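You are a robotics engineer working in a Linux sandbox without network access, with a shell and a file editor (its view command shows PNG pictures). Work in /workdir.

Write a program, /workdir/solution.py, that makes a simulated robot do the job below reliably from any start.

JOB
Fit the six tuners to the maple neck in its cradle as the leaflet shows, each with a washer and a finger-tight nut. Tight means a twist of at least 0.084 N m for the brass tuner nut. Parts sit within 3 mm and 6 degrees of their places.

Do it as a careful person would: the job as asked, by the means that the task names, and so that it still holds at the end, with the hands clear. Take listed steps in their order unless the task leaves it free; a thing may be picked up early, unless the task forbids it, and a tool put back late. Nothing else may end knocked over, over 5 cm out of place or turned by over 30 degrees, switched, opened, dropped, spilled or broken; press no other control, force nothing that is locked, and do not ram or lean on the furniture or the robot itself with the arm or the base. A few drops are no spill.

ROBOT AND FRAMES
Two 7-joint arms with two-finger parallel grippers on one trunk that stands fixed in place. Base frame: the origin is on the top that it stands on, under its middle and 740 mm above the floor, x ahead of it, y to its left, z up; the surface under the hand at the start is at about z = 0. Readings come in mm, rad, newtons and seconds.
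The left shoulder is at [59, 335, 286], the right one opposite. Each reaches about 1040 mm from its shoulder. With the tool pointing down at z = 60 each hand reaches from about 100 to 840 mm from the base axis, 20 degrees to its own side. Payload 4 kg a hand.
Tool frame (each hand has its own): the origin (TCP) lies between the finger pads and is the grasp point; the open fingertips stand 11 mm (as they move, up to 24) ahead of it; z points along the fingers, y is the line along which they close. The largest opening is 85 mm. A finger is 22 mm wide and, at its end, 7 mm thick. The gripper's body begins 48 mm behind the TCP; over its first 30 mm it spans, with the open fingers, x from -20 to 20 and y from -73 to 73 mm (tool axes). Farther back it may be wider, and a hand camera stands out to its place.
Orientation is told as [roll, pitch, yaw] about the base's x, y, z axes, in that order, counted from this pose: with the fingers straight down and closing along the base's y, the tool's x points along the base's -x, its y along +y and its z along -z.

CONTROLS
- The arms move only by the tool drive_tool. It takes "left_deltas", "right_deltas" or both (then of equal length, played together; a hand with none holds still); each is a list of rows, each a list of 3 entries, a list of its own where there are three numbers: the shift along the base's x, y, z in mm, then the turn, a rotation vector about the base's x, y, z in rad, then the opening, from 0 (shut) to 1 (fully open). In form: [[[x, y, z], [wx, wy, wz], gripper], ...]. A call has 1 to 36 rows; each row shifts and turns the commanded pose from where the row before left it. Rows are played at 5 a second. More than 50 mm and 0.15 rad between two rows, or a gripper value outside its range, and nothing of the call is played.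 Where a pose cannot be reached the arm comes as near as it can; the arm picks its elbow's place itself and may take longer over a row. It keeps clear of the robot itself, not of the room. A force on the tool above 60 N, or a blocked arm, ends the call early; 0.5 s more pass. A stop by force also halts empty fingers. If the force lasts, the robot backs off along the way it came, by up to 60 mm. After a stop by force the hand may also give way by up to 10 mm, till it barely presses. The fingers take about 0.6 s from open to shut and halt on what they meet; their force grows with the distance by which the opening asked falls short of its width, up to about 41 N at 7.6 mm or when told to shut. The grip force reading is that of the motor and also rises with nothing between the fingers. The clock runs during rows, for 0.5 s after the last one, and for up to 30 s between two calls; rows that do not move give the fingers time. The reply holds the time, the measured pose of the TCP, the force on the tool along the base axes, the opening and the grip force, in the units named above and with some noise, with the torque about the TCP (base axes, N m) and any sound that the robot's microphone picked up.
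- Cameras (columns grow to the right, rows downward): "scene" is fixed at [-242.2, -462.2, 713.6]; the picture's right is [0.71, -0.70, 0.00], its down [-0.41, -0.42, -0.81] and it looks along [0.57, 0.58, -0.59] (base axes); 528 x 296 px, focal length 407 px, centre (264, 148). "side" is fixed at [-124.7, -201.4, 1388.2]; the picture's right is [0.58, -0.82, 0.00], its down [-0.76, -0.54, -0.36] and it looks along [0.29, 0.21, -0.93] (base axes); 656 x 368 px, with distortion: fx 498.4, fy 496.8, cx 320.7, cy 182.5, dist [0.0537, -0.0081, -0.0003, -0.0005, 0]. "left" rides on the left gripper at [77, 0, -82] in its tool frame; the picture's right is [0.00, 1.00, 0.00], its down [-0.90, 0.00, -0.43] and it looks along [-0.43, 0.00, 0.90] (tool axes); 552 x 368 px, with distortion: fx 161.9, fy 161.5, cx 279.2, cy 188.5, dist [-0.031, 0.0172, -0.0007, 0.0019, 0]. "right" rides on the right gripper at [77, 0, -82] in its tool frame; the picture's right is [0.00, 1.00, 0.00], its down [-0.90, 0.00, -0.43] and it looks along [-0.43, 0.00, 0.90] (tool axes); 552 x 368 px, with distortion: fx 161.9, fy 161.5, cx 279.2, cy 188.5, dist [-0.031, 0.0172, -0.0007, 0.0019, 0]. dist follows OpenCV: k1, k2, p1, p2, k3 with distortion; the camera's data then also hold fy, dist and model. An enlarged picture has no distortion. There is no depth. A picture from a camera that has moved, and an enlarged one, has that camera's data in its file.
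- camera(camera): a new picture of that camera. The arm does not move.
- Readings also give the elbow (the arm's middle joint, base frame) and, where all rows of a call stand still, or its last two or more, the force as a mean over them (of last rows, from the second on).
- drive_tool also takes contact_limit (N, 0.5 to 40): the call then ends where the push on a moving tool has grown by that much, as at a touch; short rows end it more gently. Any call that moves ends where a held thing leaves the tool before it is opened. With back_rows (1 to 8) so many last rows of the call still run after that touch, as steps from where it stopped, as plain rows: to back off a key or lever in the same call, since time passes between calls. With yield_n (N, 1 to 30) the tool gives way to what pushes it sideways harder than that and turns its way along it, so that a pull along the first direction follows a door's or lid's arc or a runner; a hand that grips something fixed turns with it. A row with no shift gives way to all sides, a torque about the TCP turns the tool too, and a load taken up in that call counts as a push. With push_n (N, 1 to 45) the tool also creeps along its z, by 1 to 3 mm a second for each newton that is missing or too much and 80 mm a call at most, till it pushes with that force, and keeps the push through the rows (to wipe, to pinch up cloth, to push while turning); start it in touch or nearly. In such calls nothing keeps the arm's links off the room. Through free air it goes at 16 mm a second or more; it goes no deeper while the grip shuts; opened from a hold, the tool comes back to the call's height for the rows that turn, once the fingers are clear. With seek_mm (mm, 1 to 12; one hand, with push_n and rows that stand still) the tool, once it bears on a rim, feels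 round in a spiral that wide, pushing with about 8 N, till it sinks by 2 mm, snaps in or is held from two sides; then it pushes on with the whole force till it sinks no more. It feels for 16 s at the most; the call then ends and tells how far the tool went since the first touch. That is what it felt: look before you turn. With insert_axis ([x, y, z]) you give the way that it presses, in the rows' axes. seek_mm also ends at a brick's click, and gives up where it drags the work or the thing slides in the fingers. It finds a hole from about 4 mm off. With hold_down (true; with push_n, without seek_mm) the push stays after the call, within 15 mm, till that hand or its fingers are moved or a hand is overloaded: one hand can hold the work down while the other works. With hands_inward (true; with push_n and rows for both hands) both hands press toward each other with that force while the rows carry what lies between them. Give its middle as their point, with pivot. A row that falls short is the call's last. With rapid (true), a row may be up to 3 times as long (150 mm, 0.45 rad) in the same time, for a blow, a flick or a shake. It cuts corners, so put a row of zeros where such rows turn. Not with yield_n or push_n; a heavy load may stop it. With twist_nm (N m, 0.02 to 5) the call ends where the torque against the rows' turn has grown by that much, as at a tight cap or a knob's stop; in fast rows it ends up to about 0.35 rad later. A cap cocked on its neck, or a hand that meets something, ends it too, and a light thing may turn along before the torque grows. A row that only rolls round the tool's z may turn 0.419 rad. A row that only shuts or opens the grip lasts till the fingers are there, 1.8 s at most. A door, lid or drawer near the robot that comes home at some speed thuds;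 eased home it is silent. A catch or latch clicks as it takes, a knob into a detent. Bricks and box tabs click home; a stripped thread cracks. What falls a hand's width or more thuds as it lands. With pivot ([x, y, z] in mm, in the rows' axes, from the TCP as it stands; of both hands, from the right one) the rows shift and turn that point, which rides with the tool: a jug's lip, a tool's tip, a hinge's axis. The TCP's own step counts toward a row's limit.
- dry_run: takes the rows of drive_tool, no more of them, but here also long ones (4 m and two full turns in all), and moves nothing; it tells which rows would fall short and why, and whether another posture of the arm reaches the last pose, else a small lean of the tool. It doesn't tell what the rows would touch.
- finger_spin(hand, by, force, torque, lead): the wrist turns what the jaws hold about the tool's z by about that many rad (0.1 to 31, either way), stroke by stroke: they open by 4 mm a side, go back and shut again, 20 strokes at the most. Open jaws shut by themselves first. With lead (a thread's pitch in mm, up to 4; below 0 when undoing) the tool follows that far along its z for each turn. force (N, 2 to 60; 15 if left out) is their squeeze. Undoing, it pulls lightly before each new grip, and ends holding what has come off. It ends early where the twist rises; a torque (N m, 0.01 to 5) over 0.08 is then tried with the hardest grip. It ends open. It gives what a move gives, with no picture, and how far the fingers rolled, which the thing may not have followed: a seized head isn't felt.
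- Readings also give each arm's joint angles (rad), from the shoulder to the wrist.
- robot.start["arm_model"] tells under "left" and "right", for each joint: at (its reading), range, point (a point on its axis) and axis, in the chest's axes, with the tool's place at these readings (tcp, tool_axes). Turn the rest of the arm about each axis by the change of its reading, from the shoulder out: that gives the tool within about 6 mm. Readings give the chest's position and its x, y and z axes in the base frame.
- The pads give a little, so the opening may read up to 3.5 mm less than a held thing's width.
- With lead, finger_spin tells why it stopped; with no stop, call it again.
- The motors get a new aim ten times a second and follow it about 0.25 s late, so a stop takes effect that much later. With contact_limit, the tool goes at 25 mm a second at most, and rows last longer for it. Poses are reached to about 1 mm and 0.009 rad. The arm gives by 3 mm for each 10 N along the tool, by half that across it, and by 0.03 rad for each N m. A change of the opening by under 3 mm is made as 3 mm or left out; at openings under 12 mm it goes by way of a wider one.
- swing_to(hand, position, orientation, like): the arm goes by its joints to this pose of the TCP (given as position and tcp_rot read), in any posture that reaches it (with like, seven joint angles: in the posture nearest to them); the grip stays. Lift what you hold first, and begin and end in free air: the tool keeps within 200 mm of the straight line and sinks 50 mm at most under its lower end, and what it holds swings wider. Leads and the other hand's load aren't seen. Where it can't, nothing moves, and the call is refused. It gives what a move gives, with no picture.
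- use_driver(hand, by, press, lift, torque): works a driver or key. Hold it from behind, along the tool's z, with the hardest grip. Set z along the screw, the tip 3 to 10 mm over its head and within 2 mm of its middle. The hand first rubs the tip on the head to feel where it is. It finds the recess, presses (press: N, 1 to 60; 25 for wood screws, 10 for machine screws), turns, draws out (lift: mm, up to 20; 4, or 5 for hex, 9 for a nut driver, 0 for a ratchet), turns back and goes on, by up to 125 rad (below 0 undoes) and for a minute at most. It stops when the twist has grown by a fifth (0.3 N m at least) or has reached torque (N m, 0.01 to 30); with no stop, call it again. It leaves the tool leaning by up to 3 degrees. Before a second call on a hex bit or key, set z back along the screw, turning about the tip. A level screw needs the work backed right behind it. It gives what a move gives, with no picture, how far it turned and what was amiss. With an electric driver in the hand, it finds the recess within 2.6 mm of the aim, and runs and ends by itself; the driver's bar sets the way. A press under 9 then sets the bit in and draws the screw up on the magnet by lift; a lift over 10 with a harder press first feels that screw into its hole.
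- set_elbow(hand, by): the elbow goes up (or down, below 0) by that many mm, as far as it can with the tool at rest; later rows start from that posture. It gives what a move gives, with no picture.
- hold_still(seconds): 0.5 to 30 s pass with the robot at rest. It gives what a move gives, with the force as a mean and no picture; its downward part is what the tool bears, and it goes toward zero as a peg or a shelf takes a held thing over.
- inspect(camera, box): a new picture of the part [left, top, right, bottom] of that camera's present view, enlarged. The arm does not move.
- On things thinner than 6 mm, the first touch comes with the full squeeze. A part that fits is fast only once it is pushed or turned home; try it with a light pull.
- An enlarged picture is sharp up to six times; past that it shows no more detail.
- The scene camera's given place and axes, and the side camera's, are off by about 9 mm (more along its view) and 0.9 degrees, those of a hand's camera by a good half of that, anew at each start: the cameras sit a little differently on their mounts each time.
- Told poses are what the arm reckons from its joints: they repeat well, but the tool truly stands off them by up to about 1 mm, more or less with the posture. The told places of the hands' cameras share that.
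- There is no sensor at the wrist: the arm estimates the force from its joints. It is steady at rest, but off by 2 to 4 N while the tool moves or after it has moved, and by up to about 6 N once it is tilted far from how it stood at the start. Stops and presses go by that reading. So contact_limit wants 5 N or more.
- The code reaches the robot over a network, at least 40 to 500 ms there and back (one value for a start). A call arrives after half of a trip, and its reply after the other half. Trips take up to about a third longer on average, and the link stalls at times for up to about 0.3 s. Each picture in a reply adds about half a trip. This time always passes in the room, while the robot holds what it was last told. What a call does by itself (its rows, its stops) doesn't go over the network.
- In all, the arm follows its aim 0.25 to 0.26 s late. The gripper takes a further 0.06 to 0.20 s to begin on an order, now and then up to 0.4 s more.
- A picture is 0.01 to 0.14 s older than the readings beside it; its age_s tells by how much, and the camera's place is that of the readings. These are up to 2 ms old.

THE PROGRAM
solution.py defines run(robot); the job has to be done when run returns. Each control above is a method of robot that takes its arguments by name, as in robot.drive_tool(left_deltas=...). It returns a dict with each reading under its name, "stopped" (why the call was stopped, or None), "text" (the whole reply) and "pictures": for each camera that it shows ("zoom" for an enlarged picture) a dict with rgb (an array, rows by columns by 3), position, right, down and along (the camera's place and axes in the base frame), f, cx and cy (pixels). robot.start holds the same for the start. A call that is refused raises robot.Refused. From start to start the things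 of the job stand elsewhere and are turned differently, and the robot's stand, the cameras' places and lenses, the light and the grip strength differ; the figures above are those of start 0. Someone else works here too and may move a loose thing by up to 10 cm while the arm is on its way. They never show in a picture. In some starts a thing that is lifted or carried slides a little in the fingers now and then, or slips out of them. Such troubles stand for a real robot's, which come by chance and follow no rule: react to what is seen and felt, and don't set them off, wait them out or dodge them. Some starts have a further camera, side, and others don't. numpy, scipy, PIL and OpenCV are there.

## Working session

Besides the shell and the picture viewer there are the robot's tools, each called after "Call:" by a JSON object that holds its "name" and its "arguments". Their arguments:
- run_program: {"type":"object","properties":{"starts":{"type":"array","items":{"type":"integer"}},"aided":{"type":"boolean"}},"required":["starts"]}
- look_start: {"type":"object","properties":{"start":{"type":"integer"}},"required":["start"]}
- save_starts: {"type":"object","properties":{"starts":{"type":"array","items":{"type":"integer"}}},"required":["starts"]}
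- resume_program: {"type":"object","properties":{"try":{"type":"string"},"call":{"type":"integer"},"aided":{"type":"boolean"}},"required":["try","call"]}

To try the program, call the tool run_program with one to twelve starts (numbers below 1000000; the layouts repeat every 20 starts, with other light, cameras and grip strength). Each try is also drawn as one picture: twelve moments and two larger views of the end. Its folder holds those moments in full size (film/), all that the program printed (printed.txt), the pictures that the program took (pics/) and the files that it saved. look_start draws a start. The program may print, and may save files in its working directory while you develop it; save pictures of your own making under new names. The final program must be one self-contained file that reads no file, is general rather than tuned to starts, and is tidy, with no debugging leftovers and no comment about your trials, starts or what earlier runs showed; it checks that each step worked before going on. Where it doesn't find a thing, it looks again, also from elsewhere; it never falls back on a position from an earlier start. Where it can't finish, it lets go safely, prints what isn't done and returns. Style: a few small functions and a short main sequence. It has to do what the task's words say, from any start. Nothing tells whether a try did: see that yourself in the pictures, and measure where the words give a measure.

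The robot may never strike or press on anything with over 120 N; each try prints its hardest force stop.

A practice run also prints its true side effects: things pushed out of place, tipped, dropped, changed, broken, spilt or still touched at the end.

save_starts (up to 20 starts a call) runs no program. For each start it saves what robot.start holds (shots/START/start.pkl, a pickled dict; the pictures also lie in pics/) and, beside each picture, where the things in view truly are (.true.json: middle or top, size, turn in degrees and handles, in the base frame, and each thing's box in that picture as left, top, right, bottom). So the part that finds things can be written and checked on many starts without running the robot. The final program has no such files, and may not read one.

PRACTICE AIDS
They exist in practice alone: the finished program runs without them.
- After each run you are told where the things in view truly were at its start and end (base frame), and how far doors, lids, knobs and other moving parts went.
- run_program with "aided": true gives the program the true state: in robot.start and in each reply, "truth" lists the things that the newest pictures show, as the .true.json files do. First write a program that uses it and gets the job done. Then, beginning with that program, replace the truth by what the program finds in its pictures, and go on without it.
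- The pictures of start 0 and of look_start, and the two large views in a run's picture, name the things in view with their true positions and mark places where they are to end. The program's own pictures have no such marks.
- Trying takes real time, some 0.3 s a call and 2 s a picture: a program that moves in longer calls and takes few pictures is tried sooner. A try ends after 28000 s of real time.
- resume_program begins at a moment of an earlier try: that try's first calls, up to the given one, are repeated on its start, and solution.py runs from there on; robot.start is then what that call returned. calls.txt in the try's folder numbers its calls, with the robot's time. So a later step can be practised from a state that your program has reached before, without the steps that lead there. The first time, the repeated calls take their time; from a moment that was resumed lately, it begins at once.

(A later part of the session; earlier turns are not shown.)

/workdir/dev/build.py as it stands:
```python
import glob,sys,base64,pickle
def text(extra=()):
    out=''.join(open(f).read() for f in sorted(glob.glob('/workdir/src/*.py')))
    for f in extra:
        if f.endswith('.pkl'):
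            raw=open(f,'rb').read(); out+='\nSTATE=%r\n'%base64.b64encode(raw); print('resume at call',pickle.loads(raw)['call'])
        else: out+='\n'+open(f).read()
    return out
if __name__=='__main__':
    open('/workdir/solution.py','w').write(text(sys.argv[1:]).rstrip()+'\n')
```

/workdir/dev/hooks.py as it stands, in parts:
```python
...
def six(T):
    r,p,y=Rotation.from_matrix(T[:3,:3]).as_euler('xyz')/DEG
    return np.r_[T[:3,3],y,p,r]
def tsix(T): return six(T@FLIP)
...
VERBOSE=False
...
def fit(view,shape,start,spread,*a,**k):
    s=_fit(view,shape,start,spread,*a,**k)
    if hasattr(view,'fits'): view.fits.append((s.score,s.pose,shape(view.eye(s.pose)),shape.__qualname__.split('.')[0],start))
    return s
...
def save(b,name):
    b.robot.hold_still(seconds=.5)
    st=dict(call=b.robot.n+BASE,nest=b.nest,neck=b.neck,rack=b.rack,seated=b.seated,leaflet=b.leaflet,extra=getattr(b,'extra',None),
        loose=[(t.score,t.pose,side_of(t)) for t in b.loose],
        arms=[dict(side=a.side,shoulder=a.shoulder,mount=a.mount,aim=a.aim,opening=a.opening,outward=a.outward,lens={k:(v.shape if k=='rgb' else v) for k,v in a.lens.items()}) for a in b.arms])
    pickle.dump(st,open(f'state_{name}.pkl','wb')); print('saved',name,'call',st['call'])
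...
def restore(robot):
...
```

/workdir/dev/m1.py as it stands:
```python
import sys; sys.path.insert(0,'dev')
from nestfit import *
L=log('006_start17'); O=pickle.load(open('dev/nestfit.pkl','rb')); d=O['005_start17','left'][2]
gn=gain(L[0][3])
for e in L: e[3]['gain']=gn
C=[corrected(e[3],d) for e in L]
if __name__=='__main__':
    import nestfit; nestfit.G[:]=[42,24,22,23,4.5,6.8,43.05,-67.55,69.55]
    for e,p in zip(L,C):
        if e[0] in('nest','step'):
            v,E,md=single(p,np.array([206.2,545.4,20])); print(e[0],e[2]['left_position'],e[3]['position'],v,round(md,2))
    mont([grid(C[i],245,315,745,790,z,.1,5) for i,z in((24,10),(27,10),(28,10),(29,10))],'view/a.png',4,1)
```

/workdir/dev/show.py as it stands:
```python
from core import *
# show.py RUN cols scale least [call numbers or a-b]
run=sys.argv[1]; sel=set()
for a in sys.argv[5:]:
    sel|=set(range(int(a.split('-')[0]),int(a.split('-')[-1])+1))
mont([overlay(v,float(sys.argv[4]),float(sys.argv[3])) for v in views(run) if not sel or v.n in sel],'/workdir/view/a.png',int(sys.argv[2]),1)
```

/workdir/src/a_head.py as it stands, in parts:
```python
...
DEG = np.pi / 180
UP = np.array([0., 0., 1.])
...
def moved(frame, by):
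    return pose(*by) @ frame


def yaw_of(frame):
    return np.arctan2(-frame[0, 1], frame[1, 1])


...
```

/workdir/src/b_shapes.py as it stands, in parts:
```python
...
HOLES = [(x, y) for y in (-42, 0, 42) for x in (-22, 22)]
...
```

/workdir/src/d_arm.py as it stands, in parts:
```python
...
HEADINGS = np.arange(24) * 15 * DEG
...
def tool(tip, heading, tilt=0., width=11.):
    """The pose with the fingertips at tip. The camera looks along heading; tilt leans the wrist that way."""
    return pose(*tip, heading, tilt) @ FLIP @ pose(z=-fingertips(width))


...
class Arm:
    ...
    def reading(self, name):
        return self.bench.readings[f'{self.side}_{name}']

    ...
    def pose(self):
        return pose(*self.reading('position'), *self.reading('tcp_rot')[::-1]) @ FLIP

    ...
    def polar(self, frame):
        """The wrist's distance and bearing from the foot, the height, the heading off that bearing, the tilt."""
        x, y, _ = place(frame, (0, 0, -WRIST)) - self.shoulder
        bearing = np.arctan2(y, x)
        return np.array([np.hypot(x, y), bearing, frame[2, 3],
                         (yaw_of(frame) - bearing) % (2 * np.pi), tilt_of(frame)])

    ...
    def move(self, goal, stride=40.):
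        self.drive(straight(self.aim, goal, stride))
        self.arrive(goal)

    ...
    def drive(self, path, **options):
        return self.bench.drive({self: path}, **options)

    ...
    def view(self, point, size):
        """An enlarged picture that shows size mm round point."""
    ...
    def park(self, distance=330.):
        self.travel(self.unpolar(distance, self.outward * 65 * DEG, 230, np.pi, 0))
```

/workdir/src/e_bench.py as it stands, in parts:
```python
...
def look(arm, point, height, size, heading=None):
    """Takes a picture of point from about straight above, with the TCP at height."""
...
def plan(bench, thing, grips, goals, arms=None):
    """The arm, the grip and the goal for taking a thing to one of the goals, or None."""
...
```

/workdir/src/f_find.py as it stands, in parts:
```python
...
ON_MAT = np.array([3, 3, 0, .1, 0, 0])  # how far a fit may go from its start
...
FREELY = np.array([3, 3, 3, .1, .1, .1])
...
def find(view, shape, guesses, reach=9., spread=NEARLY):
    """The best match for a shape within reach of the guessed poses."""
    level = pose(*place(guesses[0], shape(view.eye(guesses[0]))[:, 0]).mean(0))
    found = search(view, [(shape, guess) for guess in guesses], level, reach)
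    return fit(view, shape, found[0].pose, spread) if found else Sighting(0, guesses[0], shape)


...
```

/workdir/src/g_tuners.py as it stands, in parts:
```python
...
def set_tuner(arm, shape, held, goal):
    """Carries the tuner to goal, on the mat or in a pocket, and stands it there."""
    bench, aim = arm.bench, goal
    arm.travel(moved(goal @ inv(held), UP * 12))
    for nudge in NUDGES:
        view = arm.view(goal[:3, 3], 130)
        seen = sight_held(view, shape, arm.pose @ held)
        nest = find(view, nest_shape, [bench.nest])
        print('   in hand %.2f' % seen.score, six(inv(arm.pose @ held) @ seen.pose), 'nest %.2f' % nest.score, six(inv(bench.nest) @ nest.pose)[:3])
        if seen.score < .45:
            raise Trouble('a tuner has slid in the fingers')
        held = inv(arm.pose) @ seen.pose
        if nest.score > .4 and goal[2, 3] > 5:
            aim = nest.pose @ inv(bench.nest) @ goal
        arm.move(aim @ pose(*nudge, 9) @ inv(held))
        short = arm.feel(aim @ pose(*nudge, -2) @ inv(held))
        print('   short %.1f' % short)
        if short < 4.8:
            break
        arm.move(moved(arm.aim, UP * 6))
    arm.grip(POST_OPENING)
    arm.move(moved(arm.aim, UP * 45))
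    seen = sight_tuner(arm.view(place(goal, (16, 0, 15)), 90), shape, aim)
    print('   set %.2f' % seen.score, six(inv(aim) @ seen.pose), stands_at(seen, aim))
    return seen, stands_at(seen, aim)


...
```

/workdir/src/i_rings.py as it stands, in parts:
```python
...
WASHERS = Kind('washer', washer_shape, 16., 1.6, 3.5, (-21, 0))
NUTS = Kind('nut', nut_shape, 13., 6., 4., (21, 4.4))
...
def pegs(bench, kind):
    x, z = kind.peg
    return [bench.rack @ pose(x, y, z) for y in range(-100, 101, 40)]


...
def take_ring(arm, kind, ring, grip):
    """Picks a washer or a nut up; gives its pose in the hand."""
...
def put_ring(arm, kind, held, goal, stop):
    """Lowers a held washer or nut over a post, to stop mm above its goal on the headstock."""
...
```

```bash
cd /workdir && grep -v '^#' runs/014_start3/printed.txt | cut -c1-200; grep -E "contact_limit" runs/014_start3/printed.txt | cut -c1-250; cd dev; python3 show.py 014_start3 4 0.8 .3
```

```text
rack 0.7094937099785267 [367.27 -20.05  21.6    0.11   0.     0.  ]
washer left [ -2.09   0.    20.35 180.     5.     0.  ] [234.91 205.76  41.34 104.98  -0.16   0.25]
   pick 0.78 [-0.35  0.35  0.   -1.04  0.    0.  ]
   width 16.0 [-0.05  0.59 -0.75 -0.04  0.21  0.  ]
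   in hand 0.76 [-0.33 -0.67  0.03 -0.05  0.1  -0.02] neck 0.62 [-0.32  0.45  0.46  0.13  0.    0.  ]
   short 1.4 [-0.42  0.24  3.83 -0.39 -0.02  0.25]
   set 0.69 [ 0.06  0.54 -0.44 -0.58 -3.   -0.1 ]
washer left [  0.    -0.    20.44 180.    -0.     0.  ] [278.91 205.74  41.12  -0.02   0.28   0.09]
   pick 0.81 [-0.25  0.67  0.   -0.31  0.    0.  ]
   width 16.0 [ 0.86  0.47 -0.36 -0.23 -0.06 -0.23]
   in hand 0.71 [-0.69 -0.66  0.04 -0.02  0.13 -0.02] neck 0.67 [ 0.14  0.07 -0.04  0.06  0.    0.  ]
   short 1.0 [-0.2  -0.09  3.46  0.2  -0.04 -0.28]
   set 0.65 [-0.18 -0.19  0.57 -1.01 -5.72  0.23]
nut left [ -2.09   0.    19.9  180.     5.     0.  ] [234.93 205.75  45.74 104.98  -0.16   0.25]
   pick 0.74 [-0.49  0.5   0.    0.91  0.    0.  ]
   width 13.3 [-0.2   0.05 -0.92 -0.04 -0.19 -0.4 ]
   in hand 0.70 [ 0.07 -0.27  0.1   0.07  0.01  0.  ] neck 0.59 [-0.48  0.3   0.75  0.16  0.    0.  ]
   short 7.8 [-0.97 -0.27  7.7  -0.12  0.23 -0.36]
saved nut call 228
real 49 calls 48
#11 drive_tool {'left_deltas': 9, 'contact_limit': 7} t 443.0 ('l', [343.9, -120.3, 42.7], [0.0, 0.091, 3.126], 'F', [0.1, -2.5, 1.6], 'T', [0.34, 0.07, 0.14], 'w', 26.9, 0.1) []
#16 drive_tool {'left_deltas': 15, 'contact_limit': 7} t 453.2 ('l', [235.2, 203.8, 66.7], [-0.009, 0.096, -1.313], 'F', [1.5, -2.9, 1.9], 'T', [0.18, 0.14, 0.08], 'w', 16.0, 23.8) []
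#26 drive_tool {'left_deltas': 9, 'contact_limit': 7} t 464.9 ('l', [347.0, -79.9, 42.4], [0.004, -0.001, 3.142], 'F', [0.1, -2.4, 1.7], 'T', [0.32, 0.12, 0.09], 'w', 27.3, 0.1) []
#31 drive_tool {'left_deltas': 15, 'contact_limit': 7} t 474.2 ('l', [280.5, 206.0, 65.3], [0.007, -0.003, -3.133], 'F', [0.1, -1.4, 1.6], 'T', [0.27, 0.11, 0.17], 'w', 16.0, 23.8) []
#40 drive_tool {'left_deltas': 9, 'contact_limit': 7} t 485.1 ('l', [385.6, -119.6, 46.8], [0.007, 0.084, -3.123], 'F', [0.9, -1.5, 2.8], 'T', [0.22, 0.22, 0.07], 'w', 24.2, 0.1) []
#46 drive_tool {'left_deltas': 17, 'contact_limit': 7} t 495.8 ('l', [235.5, 202.7, 74.9], [0.009, 0.083, -1.309], 'F', [0.4, -2.6, 2.9], 'T', [0.37, 0.1, 0.13], 'w', 13.3, 23.8) ['stopped in row 14 (left hand): contact']
```

View /workdir/view/a.png

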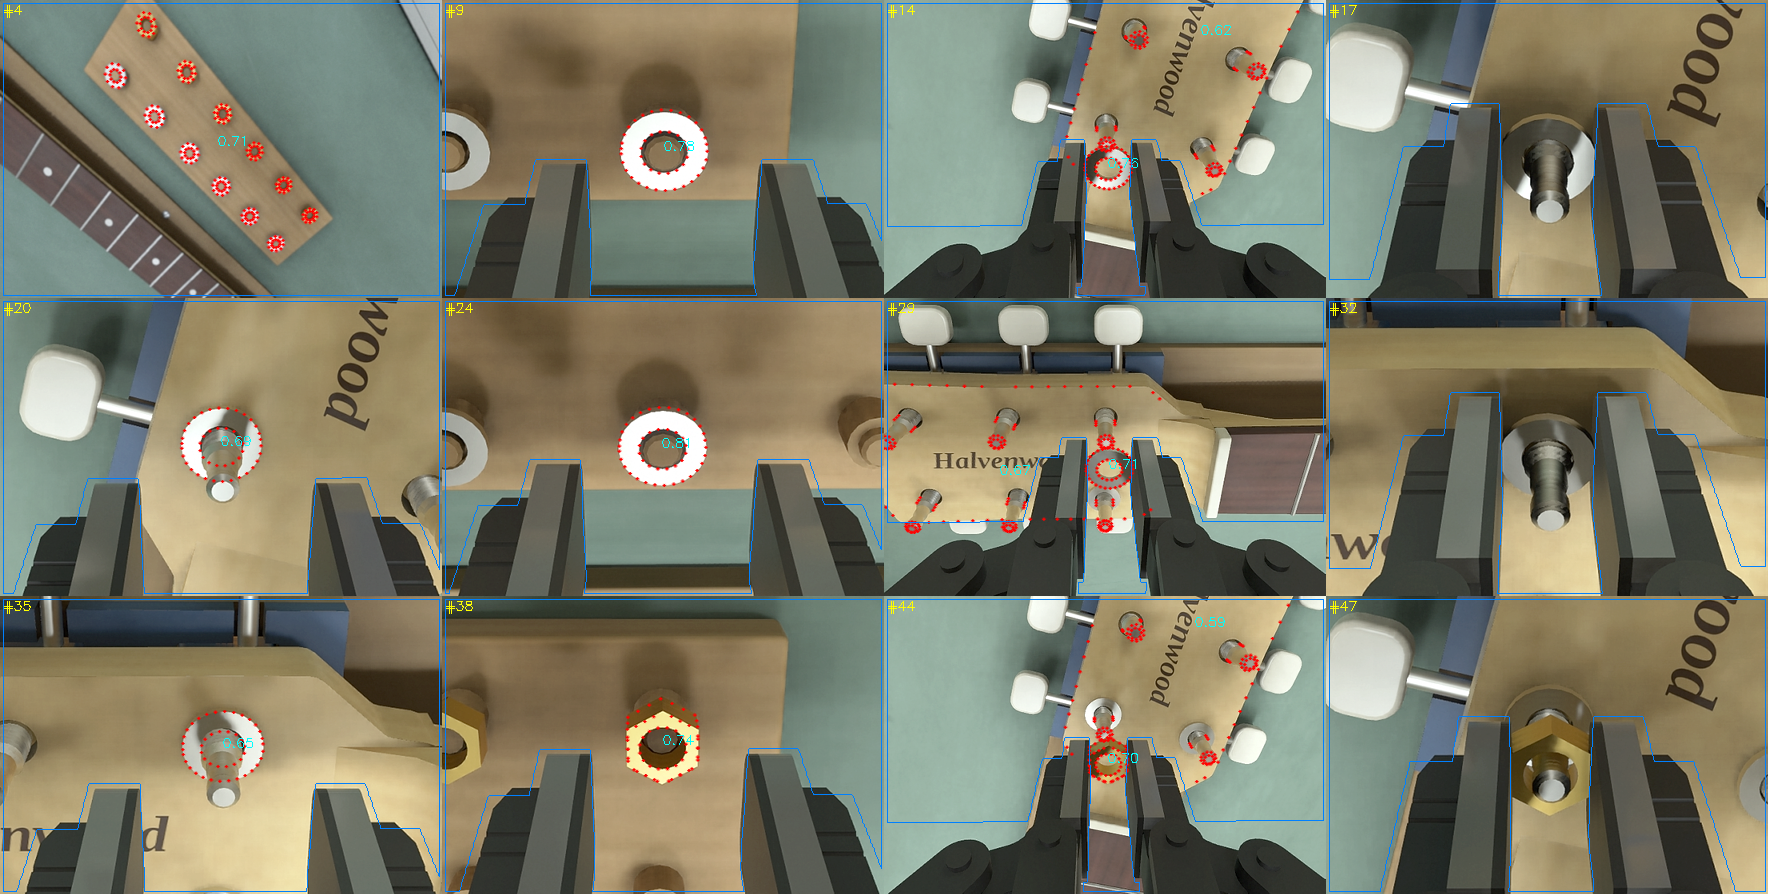

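```bash
cd /workdir && cat > dev/e3.py <<'E'
def shot(arm,goal,kind=None):
    kind=kind or NUTS
    v=arm.view(goal[:3,3],50)
    ss=[fit(v,kind.shape,goal@pose(0,0,z,a*DEG),np.array([.7,.7,1,.2,0,0]),1) for z in (0,2,4,6,8) for a in(0,20,40)]
    s=max(ss,key=score_of); v.fits=[f for f in v.fits if f[0]==s.score]; print('   nut %.2f'%s.score,six(inv(goal)@s.pose))
def main(robot):
    global VERBOSE
    b=restore(robot); VERBOSE=True; arm=b.left
    # put the nut over the second post, with an upright hand
    goal=b.neck@pose(*HOLES[0],7.6)
    r=robot.finger_spin(hand='left',by=6.28,force=15,torque=.12,lead=1.); b.readings=r; arm.aim=arm.pose; print(r['text'][-400:])
    shot(arm,goal)
    for i in range(3):
        r=robot.finger_spin(hand='left',by=18.8,force=15,torque=.12,lead=1.); b.readings=r; arm.aim=arm.pose; print(list(r))
        shot(arm,goal)
E
python3 dev/build.py dev/hooks.py runs/014_start3/state_nut.pkl dev/e3.py; tail -3 runs/014_start3/calls.txt | cut -c1-200
```

```text
resume at call 228
226 495.8 s drive_tool
227 496.0 s inspect
228 497.2 s hold_still
```

Call:
{"name": "resume_program", "arguments": {"try": "014_start3", "call": 228, "aided": true}}

```text
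start 3: the program ran to its end; ended at 661 s after 8 calls; force stops 0; side effects: tn tuner4 is still touched; picture: runs/015_start3/film.png
truly, at the start (base frame, mm): fretted maple neck middle [467.0, 45.0, 15.0], turned -88.0 degrees; bass side tuner middle [156.0, 302.0, 22.0], turned -153.0 degrees; tuner washer middle [346.0, 80.0, 21.0], turned -90.0 degrees; bass side tuner middle [260.0, 443.0, 22.0], turned 57.0 degrees; tuner washer middle [346.0, 40.0, 21.0], turned -90.0 degrees; bass side tuner middle [148.0, 583.0, 22.0], turned 91.0 degrees; tuner washer middle [346.0, 0.0, 21.0], turned -90.0 degrees; treble side tuner middle [374.0, 438.0, 22.0], turned -14.0 degrees; tuner washer middle [346.0, -40.0, 21.0], turned -90.0 degrees; treble side tuner middle [358.0, 190.0, 22.0], turned -47.0 degrees; tuner washer middle [346.0, -80.0, 21.0], turned -90.0 degrees; treble side tuner middle [300.0, 546.0, 22.0], turned 172.0 degrees; tuner washer middle [346.0, -120.0, 21.0], turned -90.0 degrees; brass tuner nut middle [388.0, 80.0, 23.0], turned -90.0 degrees; brass tuner nut middle [388.0, 40.0, 23.0], turned -90.0 degrees; brass tuner nut middle [388.0, 0.0, 23.0], turned -90.0 degrees
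truly, at the end (base frame, mm): fretted maple neck middle [258.0, 17.0, 40.0], turned -90.0 degrees; bass side tuner middle [297.0, 201.0, 36.0], turned -90.0 degrees; tuner washer middle [346.0, 80.0, 21.0], turned -90.0 degrees; bass side tuner middle [297.0, 243.0, 36.0], turned -90.0 degrees; tuner washer middle [346.0, 40.0, 21.0], turned -90.0 degrees; bass side tuner middle [297.0, 285.0, 36.0], turned -90.0 degrees; treble side tuner middle [218.0, 243.0, 36.0], turned -90.0 degrees; tuner washer middle [346.0, -40.0, 21.0], turned -90.0 degrees; treble side tuner middle [218.0, 202.0, 36.0], turned -93.0 degrees; tuner washer middle [279.0, 205.0, 40.0], turned -90.0 degrees; treble side tuner middle [218.0, 285.0, 36.0], turned -90.0 degrees; tuner washer middle [235.0, 205.0, 40.0], turned 16.0 degrees; brass tuner nut middle [388.0, 80.0, 23.0], turned -90.0 degrees; brass tuner nut middle [388.0, 40.0, 23.0], turned -90.0 degrees; brass tuner nut middle [235.0, 205.0, 48.0], turned -111.0 degrees; steel pole piece middle [236.0, -519.0, 22.0], turned -90.0 degrees
ow: [78.9, -387.8, 702.0]
chest position: [-0.1, 0.2, 285.8]
chest axes: [[1.0, 0.0, 0.0], [0.0, 1.0, 0.0], [0.0, 0.0, 1.0]]
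fingers rolled: 6.283
strokes: 3
   nut 0.82 [ 0.36 -0.85  6.9  45.12  0.    0.  ]
#3 finger_spin {'hand': 'left', 'by': 18.8, 'force': 15, 'torque': 0.12, 'lead': 1.0} t 569.0 ('l', [235.0, 202.8, 75.9], [0.06, -0.059, 0.957], 'F', [1.7, -3.1, 0.9], 'T', [0.34, 0.17, 0.0], 'w', 5.9, 22.5) ['fingers rolled: 10.297', 'strokes: 4', 'stopped: the grip shut on nothing']
['stopped', 'text', 't', 'left_position', 'left_tcp_rot', 'left_force', 'left_mean force', 'left_torque', 'left_gripper_width', 'left_finger_force', 'left_joint angles', 'left_elbow', 'right_position', 'right_tcp_rot', 'right_force', 'right_mean force', 'right_torque', 'right_gripper_width', 'right_finger_force', 'right_joint angles', 'right_elbow', 'chest position', 'chest axes', 'fingers rolled', 'strokes', 'truth', 'pictures']
   nut 0.22 [ 0.2   0.12  4.56 42.57  0.    0.  ]
#5 finger_spin {'hand': 'left', 'by': 18.8, 'force': 15, 'torque': 0.12, 'lead': 1.0} t 636.2 ('l', [235.2, 202.3, 78.6], [-0.056, 0.061, -2.194], 'F', [0.4, -2.2, 2.4], 'T', [0.3, 0.1, -0.06], 'w', 12.9, 0.2) ['fingers rolled: 15.708', 'strokes: 6']
['stopped', 'text', 't', 'left_position', 'left_tcp_rot', 'left_force', 'left_mean force', 'left_torque', 'left_gripper_width', 'left_finger_force', 'left_joint angles', 'left_elbow', 'right_position', 'right_tcp_rot', 'right_force', 'right_mean force', 'right_torque', 'right_gripper_width', 'right_finger_force', 'right_joint angles', 'right_elbow', 'chest position', 'chest axes', 'fingers rolled', 'strokes', 'truth', 'pictures']
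   nut 0.61 [ 0.41 -0.16  4.93 38.29  0.    0.  ]
#7 finger_spin {'hand': 'left', 'by': 18.8, 'force': 15, 'torque': 0.12, 'lead': 1.0} t 660.7 ('l', [235.0, 203.1, 82.2], [0.026, -0.078, 1.38], 'F', [0.9, -1.9, -0.3], 'T', [0.35, 0.29, 0.0], 'w', 0.0, 19.9) ['fingers rolled: 0.541', 'strokes: 1', 'stopped: the grip shut on nothing']
['stopped', 'text', 't', 'left_position', 'left_tcp_rot', 'left_force', 'left_mean force', 'left_torque', 'left_gripper_width', 'left_finger_force', 'left_joint angles', 'left_elbow', 'right_position', 'right_tcp_rot', 'right_force', 'right_mean force', 'right_torque', 'right_gripper_width', 'right_finger_force', 'right_joint angles', 'right_elbow', 'chest position', 'chest axes', 'fingers rolled', 'strokes', 'truth', 'pictures']
   nut 0.28 [ 0.1  -0.88  4.99 38.84  0.    0.  ]
real 108 calls 8
```

```bash
cd /workdir && grep -E '^#1 ' runs/015_start3/printed.txt | cut -c1-300; cd dev; python3 show.py 015_start3 4 0.8 .1
```

```text
#1 finger_spin {'hand': 'left', 'by': 6.28, 'force': 15, 'torque': 0.12, 'lead': 1.0} t 518.6 ('l', [236.7, 202.4, 73.6], [-0.011, -0.082, 1.838], 'F', [-0.4, -1.9, 1.1], 'T', [0.29, -0.03, -0.03], 'w', 21.1, 0.0) ['fingers rolled: 6.283', 'strokes: 3']
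```

View /workdir/view/a.png

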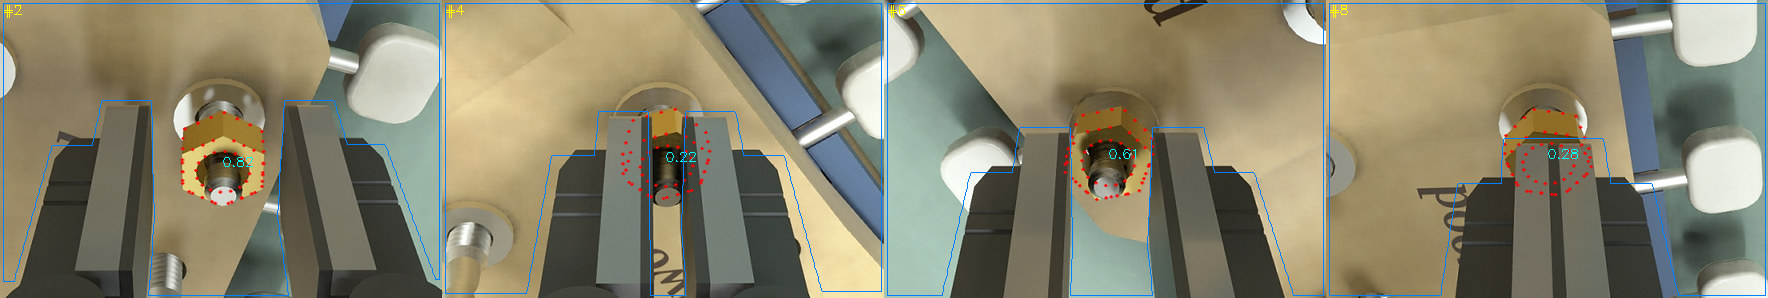

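```bash
cd /workdir && cat dev/t6.py | cut -c1-250; sed -n 1,25p dev/t5.py | cut -c1-250
```

```text
from core import *
import geo
class R: pass
for s in range(20):
    r=R(); r.start=geo.start(s); b=Bench(r)
    n=[t for t in geo.truth(s) if 'neck' in t['name']][0]
    b.neck=pose(n['centre'][0],n['centre'][1],14.5,(n['yaw']+90)*DEG)@pose(0,229)
    out=[]
    for dy in (-10,20,50):
        b.nest=pose(n['centre'][0]-212,b.neck[1,3]+dy,20); b.leaflet=b.neck[0,3]+58,b.nest[1,3]+70
        try: g=plan_neck(b); out.append([(round(place(x,(0,0,TIP))[1]),round(yaw_of(x)/DEG),round(tilt_of(x)/DEG)) for x in g])
        except Trouble: out.append(None)
    print(s,str(out).replace(' ',''))
from core import *
import m1, geo
def tri(obs):
    A=np.zeros((3,3));b=np.zeros(3)
    for p,(u,v) in obs:
        d=geo.axes(p).T@[(u-p['cx'])/p['f'],(v-p['cy'])/p['f'],1]; d/=norm(d); M=np.eye(3)-np.outer(d,d); A+=M; b+=M@p['position']
    return np.linalg.solve(A,b)
C=m1.C
print(tri([(C[31],(97,305)),(C[34],(140,276)),(C[35],(256,311)),(C[32],(504,66))]))
ims=[]
for s in (17,0):
  st=geo.start(s)
  for c in st['pictures']:
    p=st['pictures'][c]; im=cv2.resize(p['rgb'][...,::-1],None,fx=1.4,fy=1.4)
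    nx,ny={17:(206,545),0:(208,296)}[s]
    for lean,col in((.25,(0,0,255)),(.4,(255,0,0))):
      P=np.array([(nx+267,ny-25,0),(nx+267+lean*230,ny-25,230),(nx+267+lean*230,ny-375,230),(nx+267,ny-375,0)],float)
      uv=geo.project(p,P)[0]*1.4; cv2.polylines(im,[uv.astype('i4')],True,col,1)
    ims.append(im)
mont(ims,'view/a.png',2,1)
```

```bash
cd /workdir && cat > dev/e3.py <<'E'
def shot(arm,goal,kind=None):
    kind=kind or NUTS
    v=arm.view(goal[:3,3],50)
    ss=[fit(v,kind.shape,goal@pose(0,0,z,a*DEG),np.array([.7,.7,1,.2,0,0]),1) for z in (0,2,4,6,8) for a in(0,20,40)]
    s=max(ss,key=score_of); v.fits=[f for f in v.fits if f[0]==s.score]; print('   nut %.2f'%s.score,six(inv(goal)@s.pose))
    return s
def swing(nut,held,a,b,lead,step=.14):
    n=int(abs(b-a)/step)+1
    return [nut@pose(0,0,lead*(t-a)/2/np.pi,t)@inv(held) for t in np.linspace(a,b,n+1)[1:]]
def main(robot):
    global VERBOSE
    b=restore(robot); VERBOSE=False; arm=b.left
    held=inv(tool((0,0,-4),np.pi,5*DEG,13))
    nut=arm.pose@held; nut=pose(*nut[:3,3],yaw_of(nut))
    goal=b.neck@pose(*HOLES[0],7.6)
    S=120*DEG
    for k in range(30):
        arm.opening=0
        r=arm.drive([arm.aim]+swing(nut,held,0,-S,1.),twist_nm=.1) 
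        print(k,r,arm.reading('torque'),arm.reading('force'),arm.width,arm.reading('finger_force'),six(inv(nut)@arm.pose@held))
        if r and k>3 and nut[2,3]<goal[2,3]+1.5: break
        nut=moved(nut,UP*-1/3)
        arm.opening=21
        arm.drive([arm.aim]+swing(nut,held,yaw_of(inv(nut)@arm.aim@held),0,0))
        if k%3==2:
            s=shot(arm,goal); 
            d=(yaw_of(inv(nut)@s.pose)+30*DEG)%(60*DEG)-30*DEG
            print('      vs',six(inv(nut)@s.pose)[:3],d/DEG)
            nut=pose(*s.pose[:3,3],yaw_of(nut)+d); arm.move(nut@inv(held))
            if s.pose[2,3]<goal[2,3]+1.2 and not os.path.exists('state_low.pkl'): b.extra=nut; save(b,'low')
    shot(arm,goal)
import os
E
python3 dev/build.py dev/hooks.py runs/014_start3/state_nut.pkl dev/e3.py
```

```text
resume at call 228
```

Call:
{"name": "resume_program", "arguments": {"try": "014_start3", "call": 228, "aided": true}}

```text
start 3: the program ran to its end; ended at 549 s after 21 calls; force stops 0; side effects: tn nut5 is still touched; picture: runs/016_start3/film.png
truly, at the start (base frame, mm): fretted maple neck middle [467.0, 45.0, 15.0], turned -88.0 degrees; bass side tuner middle [156.0, 302.0, 22.0], turned -153.0 degrees; tuner washer middle [346.0, 80.0, 21.0], turned -90.0 degrees; bass side tuner middle [260.0, 443.0, 22.0], turned 57.0 degrees; tuner washer middle [346.0, 40.0, 21.0], turned -90.0 degrees; bass side tuner middle [148.0, 583.0, 22.0], turned 91.0 degrees; tuner washer middle [346.0, 0.0, 21.0], turned -90.0 degrees; treble side tuner middle [374.0, 438.0, 22.0], turned -14.0 degrees; tuner washer middle [346.0, -40.0, 21.0], turned -90.0 degrees; treble side tuner middle [358.0, 190.0, 22.0], turned -47.0 degrees; tuner washer middle [346.0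, -80.0, 21.0], turned -90.0 degrees; treble side tuner middle [300.0, 546.0, 22.0], turned 172.0 degrees; tuner washer middle [346.0, -120.0, 21.0], turned -90.0 degrees; brass tuner nut middle [388.0, 80.0, 23.0], turned -90.0 degrees; brass tuner nut middle [388.0, 40.0, 23.0], turned -90.0 degrees; brass tuner nut middle [388.0, 0.0, 23.0], turned -90.0 degrees
truly, at the end (base frame, mm): fretted maple neck middle [257.0, 18.0, 40.0], turned -90.0 degrees; bass side tuner middle [296.0, 201.0, 36.0], turned -90.0 degrees; bass side tuner middle [296.0, 243.0, 36.0], turned -90.0 degrees; bass side tuner middle [296.0, 285.0, 36.0], turned -90.0 degrees; treble side tuner middle [217.0, 243.0, 36.0], turned -90.0 degrees; treble side tuner middle [217.0, 201.0, 36.0], turned -90.0 degrees; tuner washer middle [278.0, 205.0, 40.0], turned -88.0 degrees; treble side tuner middle [217.0, 285.0, 36.0], turned -90.0 degrees; tuner washer middle [235.0, 206.0, 40.0], turned 18.0 degrees; brass tuner nut middle [388.0, 40.0, 23.0], turned -90.0 degrees; brass tuner nut middle [234.0, 205.0, 50.0], turned 95.0 degrees; steel pole piece middle [236.0, -519.0, 22.0], turned -90.0 degrees; steel pole piece middle [278.0, -519.0, 22.0], turned -90.0 degrees; steel pole piece middle [236.0, -483.0, 22.0], turned -90.0 degrees; washer peg board middle [367.0, -20.0, 12.0], turned -90.0 degrees; steel pole piece middle [278.0, -483.0, 22.0], turned -90.0 degrees
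, 0.25, 0.09], 'w', 5.5, 22.1) ['left hand out of reach, approached as far as the arm can: row 7 (row 7: joint 4 at its end (1 is at the shoulder); short by 2.0 mm and 0.07 rad)']
3 None [0.32, 0.25, 0.09] [-3.5, 0.3, 7.0] 5.5 22.1 [ -0.88  -1.49   2.75 -44.11   0.19   0.29]
#11 drive_tool {'left_deltas': 16, 'twist_nm': 0.1} t 524.9 ('l', [233.4, 202.9, 73.7], [-0.016, 0.087, -2.403], 'F', [-0.6, 0.7, 0.3], 'T', [0.27, 0.16, 0.01], 'w', 12.9, 23.5) ['left hand out of reach, approached as far as the arm can: row 7 (row 7: joint 4 at its end (1 is at the shoulder); short by 2.0 mm and 0.07 rad)']
4 None [0.27, 0.16, 0.01] [-0.6, 0.7, 0.3] 12.9 23.5 [ -0.92  -0.68  -1.51 -43.71   0.01   0.91]
#13 drive_tool {'left_deltas': 16, 'twist_nm': 0.1} t 530.9 ('l', [234.9, 199.7, 74.8], [-0.006, 0.087, -0.676], 'F', [2.1, -1.2, -1.4], 'T', [0.25, 0.27, 0.01], 'w', 13.3, 24.1) ['stopped in row 5 (left hand): the torque grew by the amount asked']
5 stopped in row 5 (left hand): the torque grew by the amount asked; the commanded pose is now the measured one [0.25, 0.27, 0.01] [2.1, -1.2, -1.4] 13.3 24.1 [-4.64  0.6  -0.08 55.19  0.02  0.34]
   nut 0.84 [-0.62  0.1   8.32 21.11  0.    0.  ]
      vs [ 0.34 -0.23  1.02] -5.020897340241583
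#17 drive_tool {'left_deltas': 16, 'twist_nm': 0.1} t 538.5 ('l', [233.8, 203.5, 78.9], [0.0, 0.082, -2.423], 'F', [-0.7, 1.0, 1.5], 'T', [0.02, 0.21, 0.06], 'w', 5.9, 22.2) ['left hand out of reach, approached as far as the arm can: row 7 (row 7: joint 4 at its end (1 is at the shoulder); short by 2.0 mm and 0.14 rad)', 'stopped in row 8 (left hand): the torque grew by the amount asked']
6 stopped in row 8 (left hand): the torque grew by the amount asked; the commanded pose is now the measured one [0.02, 0.21, 0.06] [-0.7, 1.0, 1.5] 5.9 22.2 [ -0.87  -1.08   3.32 -39.92   0.3    0.  ]
#19 drive_tool {'left_deltas': 16, 'twist_nm': 0.1} t 544.1 ('l', [233.9, 203.3, 77.7], [-0.009, 0.084, -2.424], 'F', [-2.3, -1.5, 7.3], 'T', [0.36, 0.31, 0.05], 'w', 5.9, 22.6) ['left hand out of reach, approached as far as the arm can: row 7 (row 7: joint 4 at its end (1 is at the shoulder); short by 2.0 mm and 0.14 rad)']
7 None [0.36, 0.31, 0.05] [-2.3, -1.5, 7.3] 5.9 22.6 [ -0.91  -1.1    2.46 -39.93   0.19   0.51]
#21 drive_tool REFUSED row 2 steps farther than a row can; nothing moved
Traceback (most recent call last): | run | main | drive | drive | call | call | _answer | Refused: row 2 steps farther than a row can; nothing moved
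real 47 calls 21
```

```bash
cd /workdir && cat > dev/e2.py <<'E'
def main(robot):
    global VERBOSE
    b=restore(robot); VERBOSE=False
    for arm in b.arms: arm.park()
    view=look(b.right,b.rack[:3,3],200,260)
    s=find(view,rack_shape,[b.rack],9,ON_MAT); print('rack',s.score,six(s.pose)); b.rack=s.pose
    for kind in (WASHERS,NUTS):
      for i in range(1):
        ring=pegs(b,kind)[i]
        goals=[b.neck@pose(*HOLES[i],kind.height+(1.6 if kind is NUTS else 0),h) for h in HEADINGS]
        goals.sort(key=lambda g:abs(b.right.polar(g@tool((0,0,0),np.pi))[3]-240*DEG))
        arm,grip,goal=plan(b,ring,[tool((0,0,-kind.depth),np.pi,0,kind.size)],goals,[b.right])
        print(kind.name,arm.side,tsix(grip),six(goal))
        held=take_ring(arm,kind,ring,grip)
        put_ring(arm,kind,held,goal,2.5 if kind is WASHERS else 0)
        if kind is NUTS:
            save(b,'nut'); return
        arm.grip(kind.size+11)
        arm.move(moved(arm.aim,UP*30))
        s=find(arm.view(goal[:3,3],50),kind.shape,[goal],6,FREELY); print('   set %.2f'%s.score,six(inv(goal)@s.pose))
E
python3 dev/build.py dev/hooks.py runs/013_start3/state_neck.pkl dev/e2.py
```

```text
resume at call 180
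```

Call:
{"name": "resume_program", "arguments": {"try": "013_start3", "call": 180, "aided": true}}

```text
start 3: the program ran to its end; ended at 462 s after 31 calls; force stops 0; side effects: tn nut5 is still touched; picture: runs/017_start3/film.png
truly, at the start (base frame, mm): fretted maple neck middle [467.0, 45.0, 15.0], turned -88.0 degrees; bass side tuner middle [156.0, 302.0, 22.0], turned -153.0 degrees; tuner washer middle [346.0, 80.0, 21.0], turned -90.0 degrees; bass side tuner middle [260.0, 443.0, 22.0], turned 57.0 degrees; tuner washer middle [346.0, 40.0, 21.0], turned -90.0 degrees; bass side tuner middle [148.0, 583.0, 22.0], turned 91.0 degrees; tuner washer middle [346.0, 0.0, 21.0], turned -90.0 degrees; treble side tuner middle [374.0, 438.0, 22.0], turned -14.0 degrees; tuner washer middle [346.0, -40.0, 21.0], turned -90.0 degrees; treble side tuner middle [358.0, 190.0, 22.0], turned -47.0 degrees; tuner washer middle [346.0, -80.0, 21.0], turned -90.0 degrees; treble side tuner middle [300.0, 546.0, 22.0], turned 172.0 degrees; tuner washer middle [346.0, -120.0, 21.0], turned -90.0 degrees; brass tuner nut middle [388.0, 80.0, 23.0], turned -90.0 degrees; brass tuner nut middle [388.0, 40.0, 23.0], turned -90.0 degrees; brass tuner nut middle [388.0, 0.0, 23.0], turned -90.0 degrees
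truly, at the end (base frame, mm): fretted maple neck middle [257.0, 18.0, 40.0], turned -90.0 degrees; bass side tuner middle [296.0, 202.0, 36.0], turned -90.0 degrees; tuner washer middle [346.0, 80.0, 21.0], turned -90.0 degrees; bass side tuner middle [296.0, 243.0, 36.0], turned -91.0 degrees; tuner washer middle [346.0, 40.0, 21.0], turned -90.0 degrees; bass side tuner middle [296.0, 285.0, 36.0], turned -90.0 degrees; treble side tuner middle [217.0, 244.0, 36.0], turned -90.0 degrees; tuner washer middle [346.0, -40.0, 21.0], turned -90.0 degrees; treble side tuner middle [217.0, 202.0, 36.0], turned -90.0 degrees; tuner washer middle [346.0, -80.0, 21.0], turned -90.0 degrees; treble side tuner middle [218.0, 285.0, 36.0], turned -90.0 degrees; tuner washer middle [235.0, 205.0, 40.0], turned 50.0 degrees; brass tuner nut middle [388.0, 80.0, 23.0], turned -90.0 degrees; brass tuner nut middle [388.0, 40.0, 23.0], turned -90.0 degrees; brass tuner nut middle [388.0, 0.0, 23.0], turned -90.0 degrees; brass tuner nut middle [388.0, -40.0, 23.0], turned -90.0 degrees
rack 0.7032710911563255 [367.28 -20.05  21.6    0.11   0.     0.  ]
washer right [  0.    -0.    20.44 180.    -0.     0.  ] [234.91 205.76  41.34 134.98  -0.26   0.14]
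   pick 0.68 [-0.72 -0.3   0.   -0.41  0.    0.  ]
   width 16.0 [-0.06 -0.4  -0.56 -0.2  -0.17 -0.  ]
   in hand 0.66 [-0.52  0.4  -0.01 -0.03  0.1   0.01] neck 0.34 [-0.85 -0.24  0.12 -0.04  0.   -0.  ]
   short 1.5 [-0.53 -0.19  3.93 -0.04  0.42  0.16]
   set 0.40 [-0.4   1.15 -0.26 -0.97 -4.93  0.25]
nut right [  0.    -0.    19.99 180.    -0.     0.  ] [234.94 205.75  47.34 134.98  -0.26   0.14]
   pick 0.61 [-1.15 -0.33  0.   -0.26  0.    0.  ]
   width 12.9 [ 0.27  0.25 -0.71 -0.24  0.11 -0.  ]
   in hand 0.77 [ 0.01 -0.29  0.11  0.37  0.03  0.  ] neck 0.38 [-0.75 -0.15 -0.08 -0.13  0.    0.  ]
   short 6.9 [-0.83 -0.21  6.85 -0.21 -0.11  0.04]
saved nut call 211
real 32 calls 31
```

```bash
cd /workdir && python3 - <<'E'
s=open('dev/e3.py').read()
s=s.replace("arm=b.left","arm=b.right").replace("np.pi,5*DEG,13","np.pi,0,13").replace("step=.14","step=.4")
s=s.replace("""        arm.opening=0
        r=arm.drive([arm.aim]+swing(nut,held,0,-S,1.),twist_nm=.1) 
""","""        arm.grip(0); t0=arm.reading('torque')[2]
        r=arm.drive(swing(nut,held,0,-S,1.,.2),twist_nm=.2) 
""").replace("print(k,r,","print(k,r and r[:18],t0,").replace("swing(nut,held,yaw_of(inv(nut)@arm.aim@held),0,0))","swing(moved(arm.aim@held,(0,0,0)),held,0,-yaw_of(inv(nut)@arm.aim@held),0))").replace("range(30)","range(27)")
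open('dev/e3.py','w').write(s)
E
python3 dev/build.py dev/hooks.py runs/017_start3/state_nut.pkl dev/e3.py; cd dev;  python3 show.py 017_start3 3 0.9 .1
```

```text
resume at call 211
```

Call:
{"name": "resume_program", "arguments": {"try": "017_start3", "call": 211, "aided": true}}

```text
start 3: the program ran to its end; ended at 651 s after 85 calls; force stops 0; side effects: tn nut5 is still touched; picture: runs/018_start3/film.png
truly, at the start (base frame, mm): fretted maple neck middle [467.0, 45.0, 15.0], turned -88.0 degrees; bass side tuner middle [156.0, 302.0, 22.0], turned -153.0 degrees; tuner washer middle [346.0, 80.0, 21.0], turned -90.0 degrees; bass side tuner middle [260.0, 443.0, 22.0], turned 57.0 degrees; tuner washer middle [346.0, 40.0, 21.0], turned -90.0 degrees; bass side tuner middle [148.0, 583.0, 22.0], turned 91.0 degrees; tuner washer middle [346.0, 0.0, 21.0], turned -90.0 degrees; treble side tuner middle [374.0, 438.0, 22.0], turned -14.0 degrees; tuner washer middle [346.0, -40.0, 21.0], turned -90.0 degrees; treble side tuner middle [358.0, 190.0, 22.0], turned -47.0 degrees; tuner washer middle [346.0, -80.0, 21.0], turned -90.0 degrees; treble side tuner middle [300.0, 546.0, 22.0], turned 172.0 degrees; tuner washer middle [346.0, -120.0, 21.0], turned -90.0 degrees; brass tuner nut middle [388.0, 80.0, 23.0], turned -90.0 degrees; brass tuner nut middle [388.0, 40.0, 23.0], turned -90.0 degrees; brass tuner nut middle [388.0, 0.0, 23.0], turned -90.0 degrees
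truly, at the end (base frame, mm): fretted maple neck middle [257.0, 18.0, 40.0], turned -90.0 degrees; bass side tuner middle [296.0, 202.0, 36.0], turned -90.0 degrees; tuner washer middle [346.0, 80.0, 21.0], turned -90.0 degrees; bass side tuner middle [296.0, 243.0, 36.0], turned -91.0 degrees; tuner washer middle [346.0, 40.0, 21.0], turned -90.0 degrees; bass side tuner middle [296.0, 285.0, 36.0], turned -90.0 degrees; treble side tuner middle [217.0, 244.0, 36.0], turned -90.0 degrees; tuner washer middle [346.0, -40.0, 21.0], turned -90.0 degrees; treble side tuner middle [217.0, 202.0, 36.0], turned -92.0 degrees; tuner washer middle [346.0, -80.0, 21.0], turned -90.0 degrees; treble side tuner middle [217.0, 285.0, 36.0], turned -90.0 degrees; tuner washer middle [235.0, 205.0, 40.0], turned 50.0 degrees; brass tuner nut middle [388.0, 80.0, 23.0], turned -90.0 degrees; brass tuner nut middle [388.0, 40.0, 23.0], turned -90.0 degrees; brass tuner nut middle [388.0, 0.0, 23.0], turned -90.0 degrees; brass tuner nut middle [388.0, -40.0, 23.0], turned -90.0 degrees
4885206
9 None 0.09 [0.03, -0.14, 0.07] [0.1, 1.8, 0.1] 12.9 23.6 [  -0.55   -0.15    0.4  -120.06    0.11    0.4 ]
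10 None 0.14 [-0.03, 0.2, 0.03] [1.4, 1.2, -0.2] 12.9 24.0 [  -0.48    0.18    0.43 -120.11    0.11    0.17]
11 None 0.24 [-0.01, -0.07, 0.2] [0.1, 0.6, 0.0] 12.9 23.9 [  -0.38    0.23    0.56 -120.34    0.11    0.29]
   nut 0.57 [ 0.06 -0.83  3.33 13.92  0.    0.  ]
      vs [-0.26 -0.12 -0.65] 0.34826817327648535
12 None 0.15 [-0.14, 0.07, 0.14] [1.4, 0.6, 0.0] 12.9 23.8 [   0.2     0.08   -0.36 -119.72   -0.06    0.  ]
13 None 0.14 [0.09, 0.11, 0.07] [1.3, -0.3, 0.4] 12.9 23.9 [  -0.06    0.15   -0.42 -119.6    -0.11   -0.11]
14 None 0.16 [0.12, -0.22, 0.07] [1.3, -0.7, 0.3] 12.9 24.1 [  -0.18   -0.33   -0.19 -119.83   -0.23    0.  ]
   nut 0.56 [-0.03 -0.67  2.48 14.65  0.    0.  ]
      vs [ 0.18 -0.05  0.16] 0.7234627198606145
15 None 0.1 [0.04, -0.1, 0.1] [0.5, -0.5, 0.9] 12.9 24.0 [  -0.34   -0.21    0.29 -119.93   -0.29   -0.11]
16 None 0.02 [-0.04, 0.11, 0.16] [2.7, 1.1, 4.2] 5.9 22.6 [  -0.55   -0.28    3.22 -119.93   -0.29   -0.11]
#65 drive_tool {'right_deltas': 11, 'twist_nm': 0.2} t 607.5 ('r', [235.6, 205.5, 72.6], [-0.002, 0.0, -2.506], 'F', [0.3, 1.5, 0.4], 'T', [-0.12, 0.02, 0.11], 'w', 5.9, 22.3) ['stopped in row 10 (right hand): the torque grew by the amount asked']
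17 stopped in row 10  -0.01 [-0.12, 0.02, 0.11] [0.3, 1.5, 0.4] 5.9 22.3 [ -0.14  -0.79   3.45 -98.21   0.     0.11]
   nut 0.55 [-0.61 -0.35  2.88 17.32  0.    0.  ]
      vs [0.63 0.19 1.4 ] 2.67453847623459
18 None 0.2 [-0.08, -0.06, 0.12] [0.8, 0.8, 0.0] 12.9 23.6 [  -0.5    -0.36   -1.21 -119.91   -0.17    0.  ]
19 None -0.01 [0.03, 0.03, 0.05] [2.8, -0.7, 0.5] 12.9 23.0 [  -0.72    0.3    -1.08 -120.02   -0.17   -0.11]
20 None 0.03 [-0.08, -0.06, -0.05] [2.0, -1.6, 3.4] 5.9 22.6 [  -1.     -0.92    2.25 -119.91   -0.29   -0.11]
   nut 0.53 [-0.48 -0.44  1.41 12.64  0.    0.  ]
      vs [-0.15 -0.02 -0.47] -4.682660623549709
21 None 0.12 [-0.1, -0.14, 0.02] [3.0, 0.4, 0.8] 13.3 23.7 [  -0.52   -0.57   -0.25 -120.21   -0.11    0.  ]
#84 drive_tool {'right_deltas': 11, 'twist_nm': 0.2} t 650.2 ('r', [234.9, 205.2, 68.6], [0.0, 0.0, -1.706], 'F', [0.5, 1.8, 1.1], 'T', [-0.17, -0.1, 0.07], 'w', 12.9, 23.6) ['stopped in row 6 (right hand): the torque grew by the amount asked']
22 stopped in row 6 ( -0.05 [-0.17, -0.1, 0.07] [0.5, 1.8, 1.1] 12.9 23.6 [ -0.37  -0.25   0.19 -50.37   0.     0.  ]
   nut 0.51 [ 0.22  0.02  0.71 21.7   0.    0.  ]
real 126 calls 85
```

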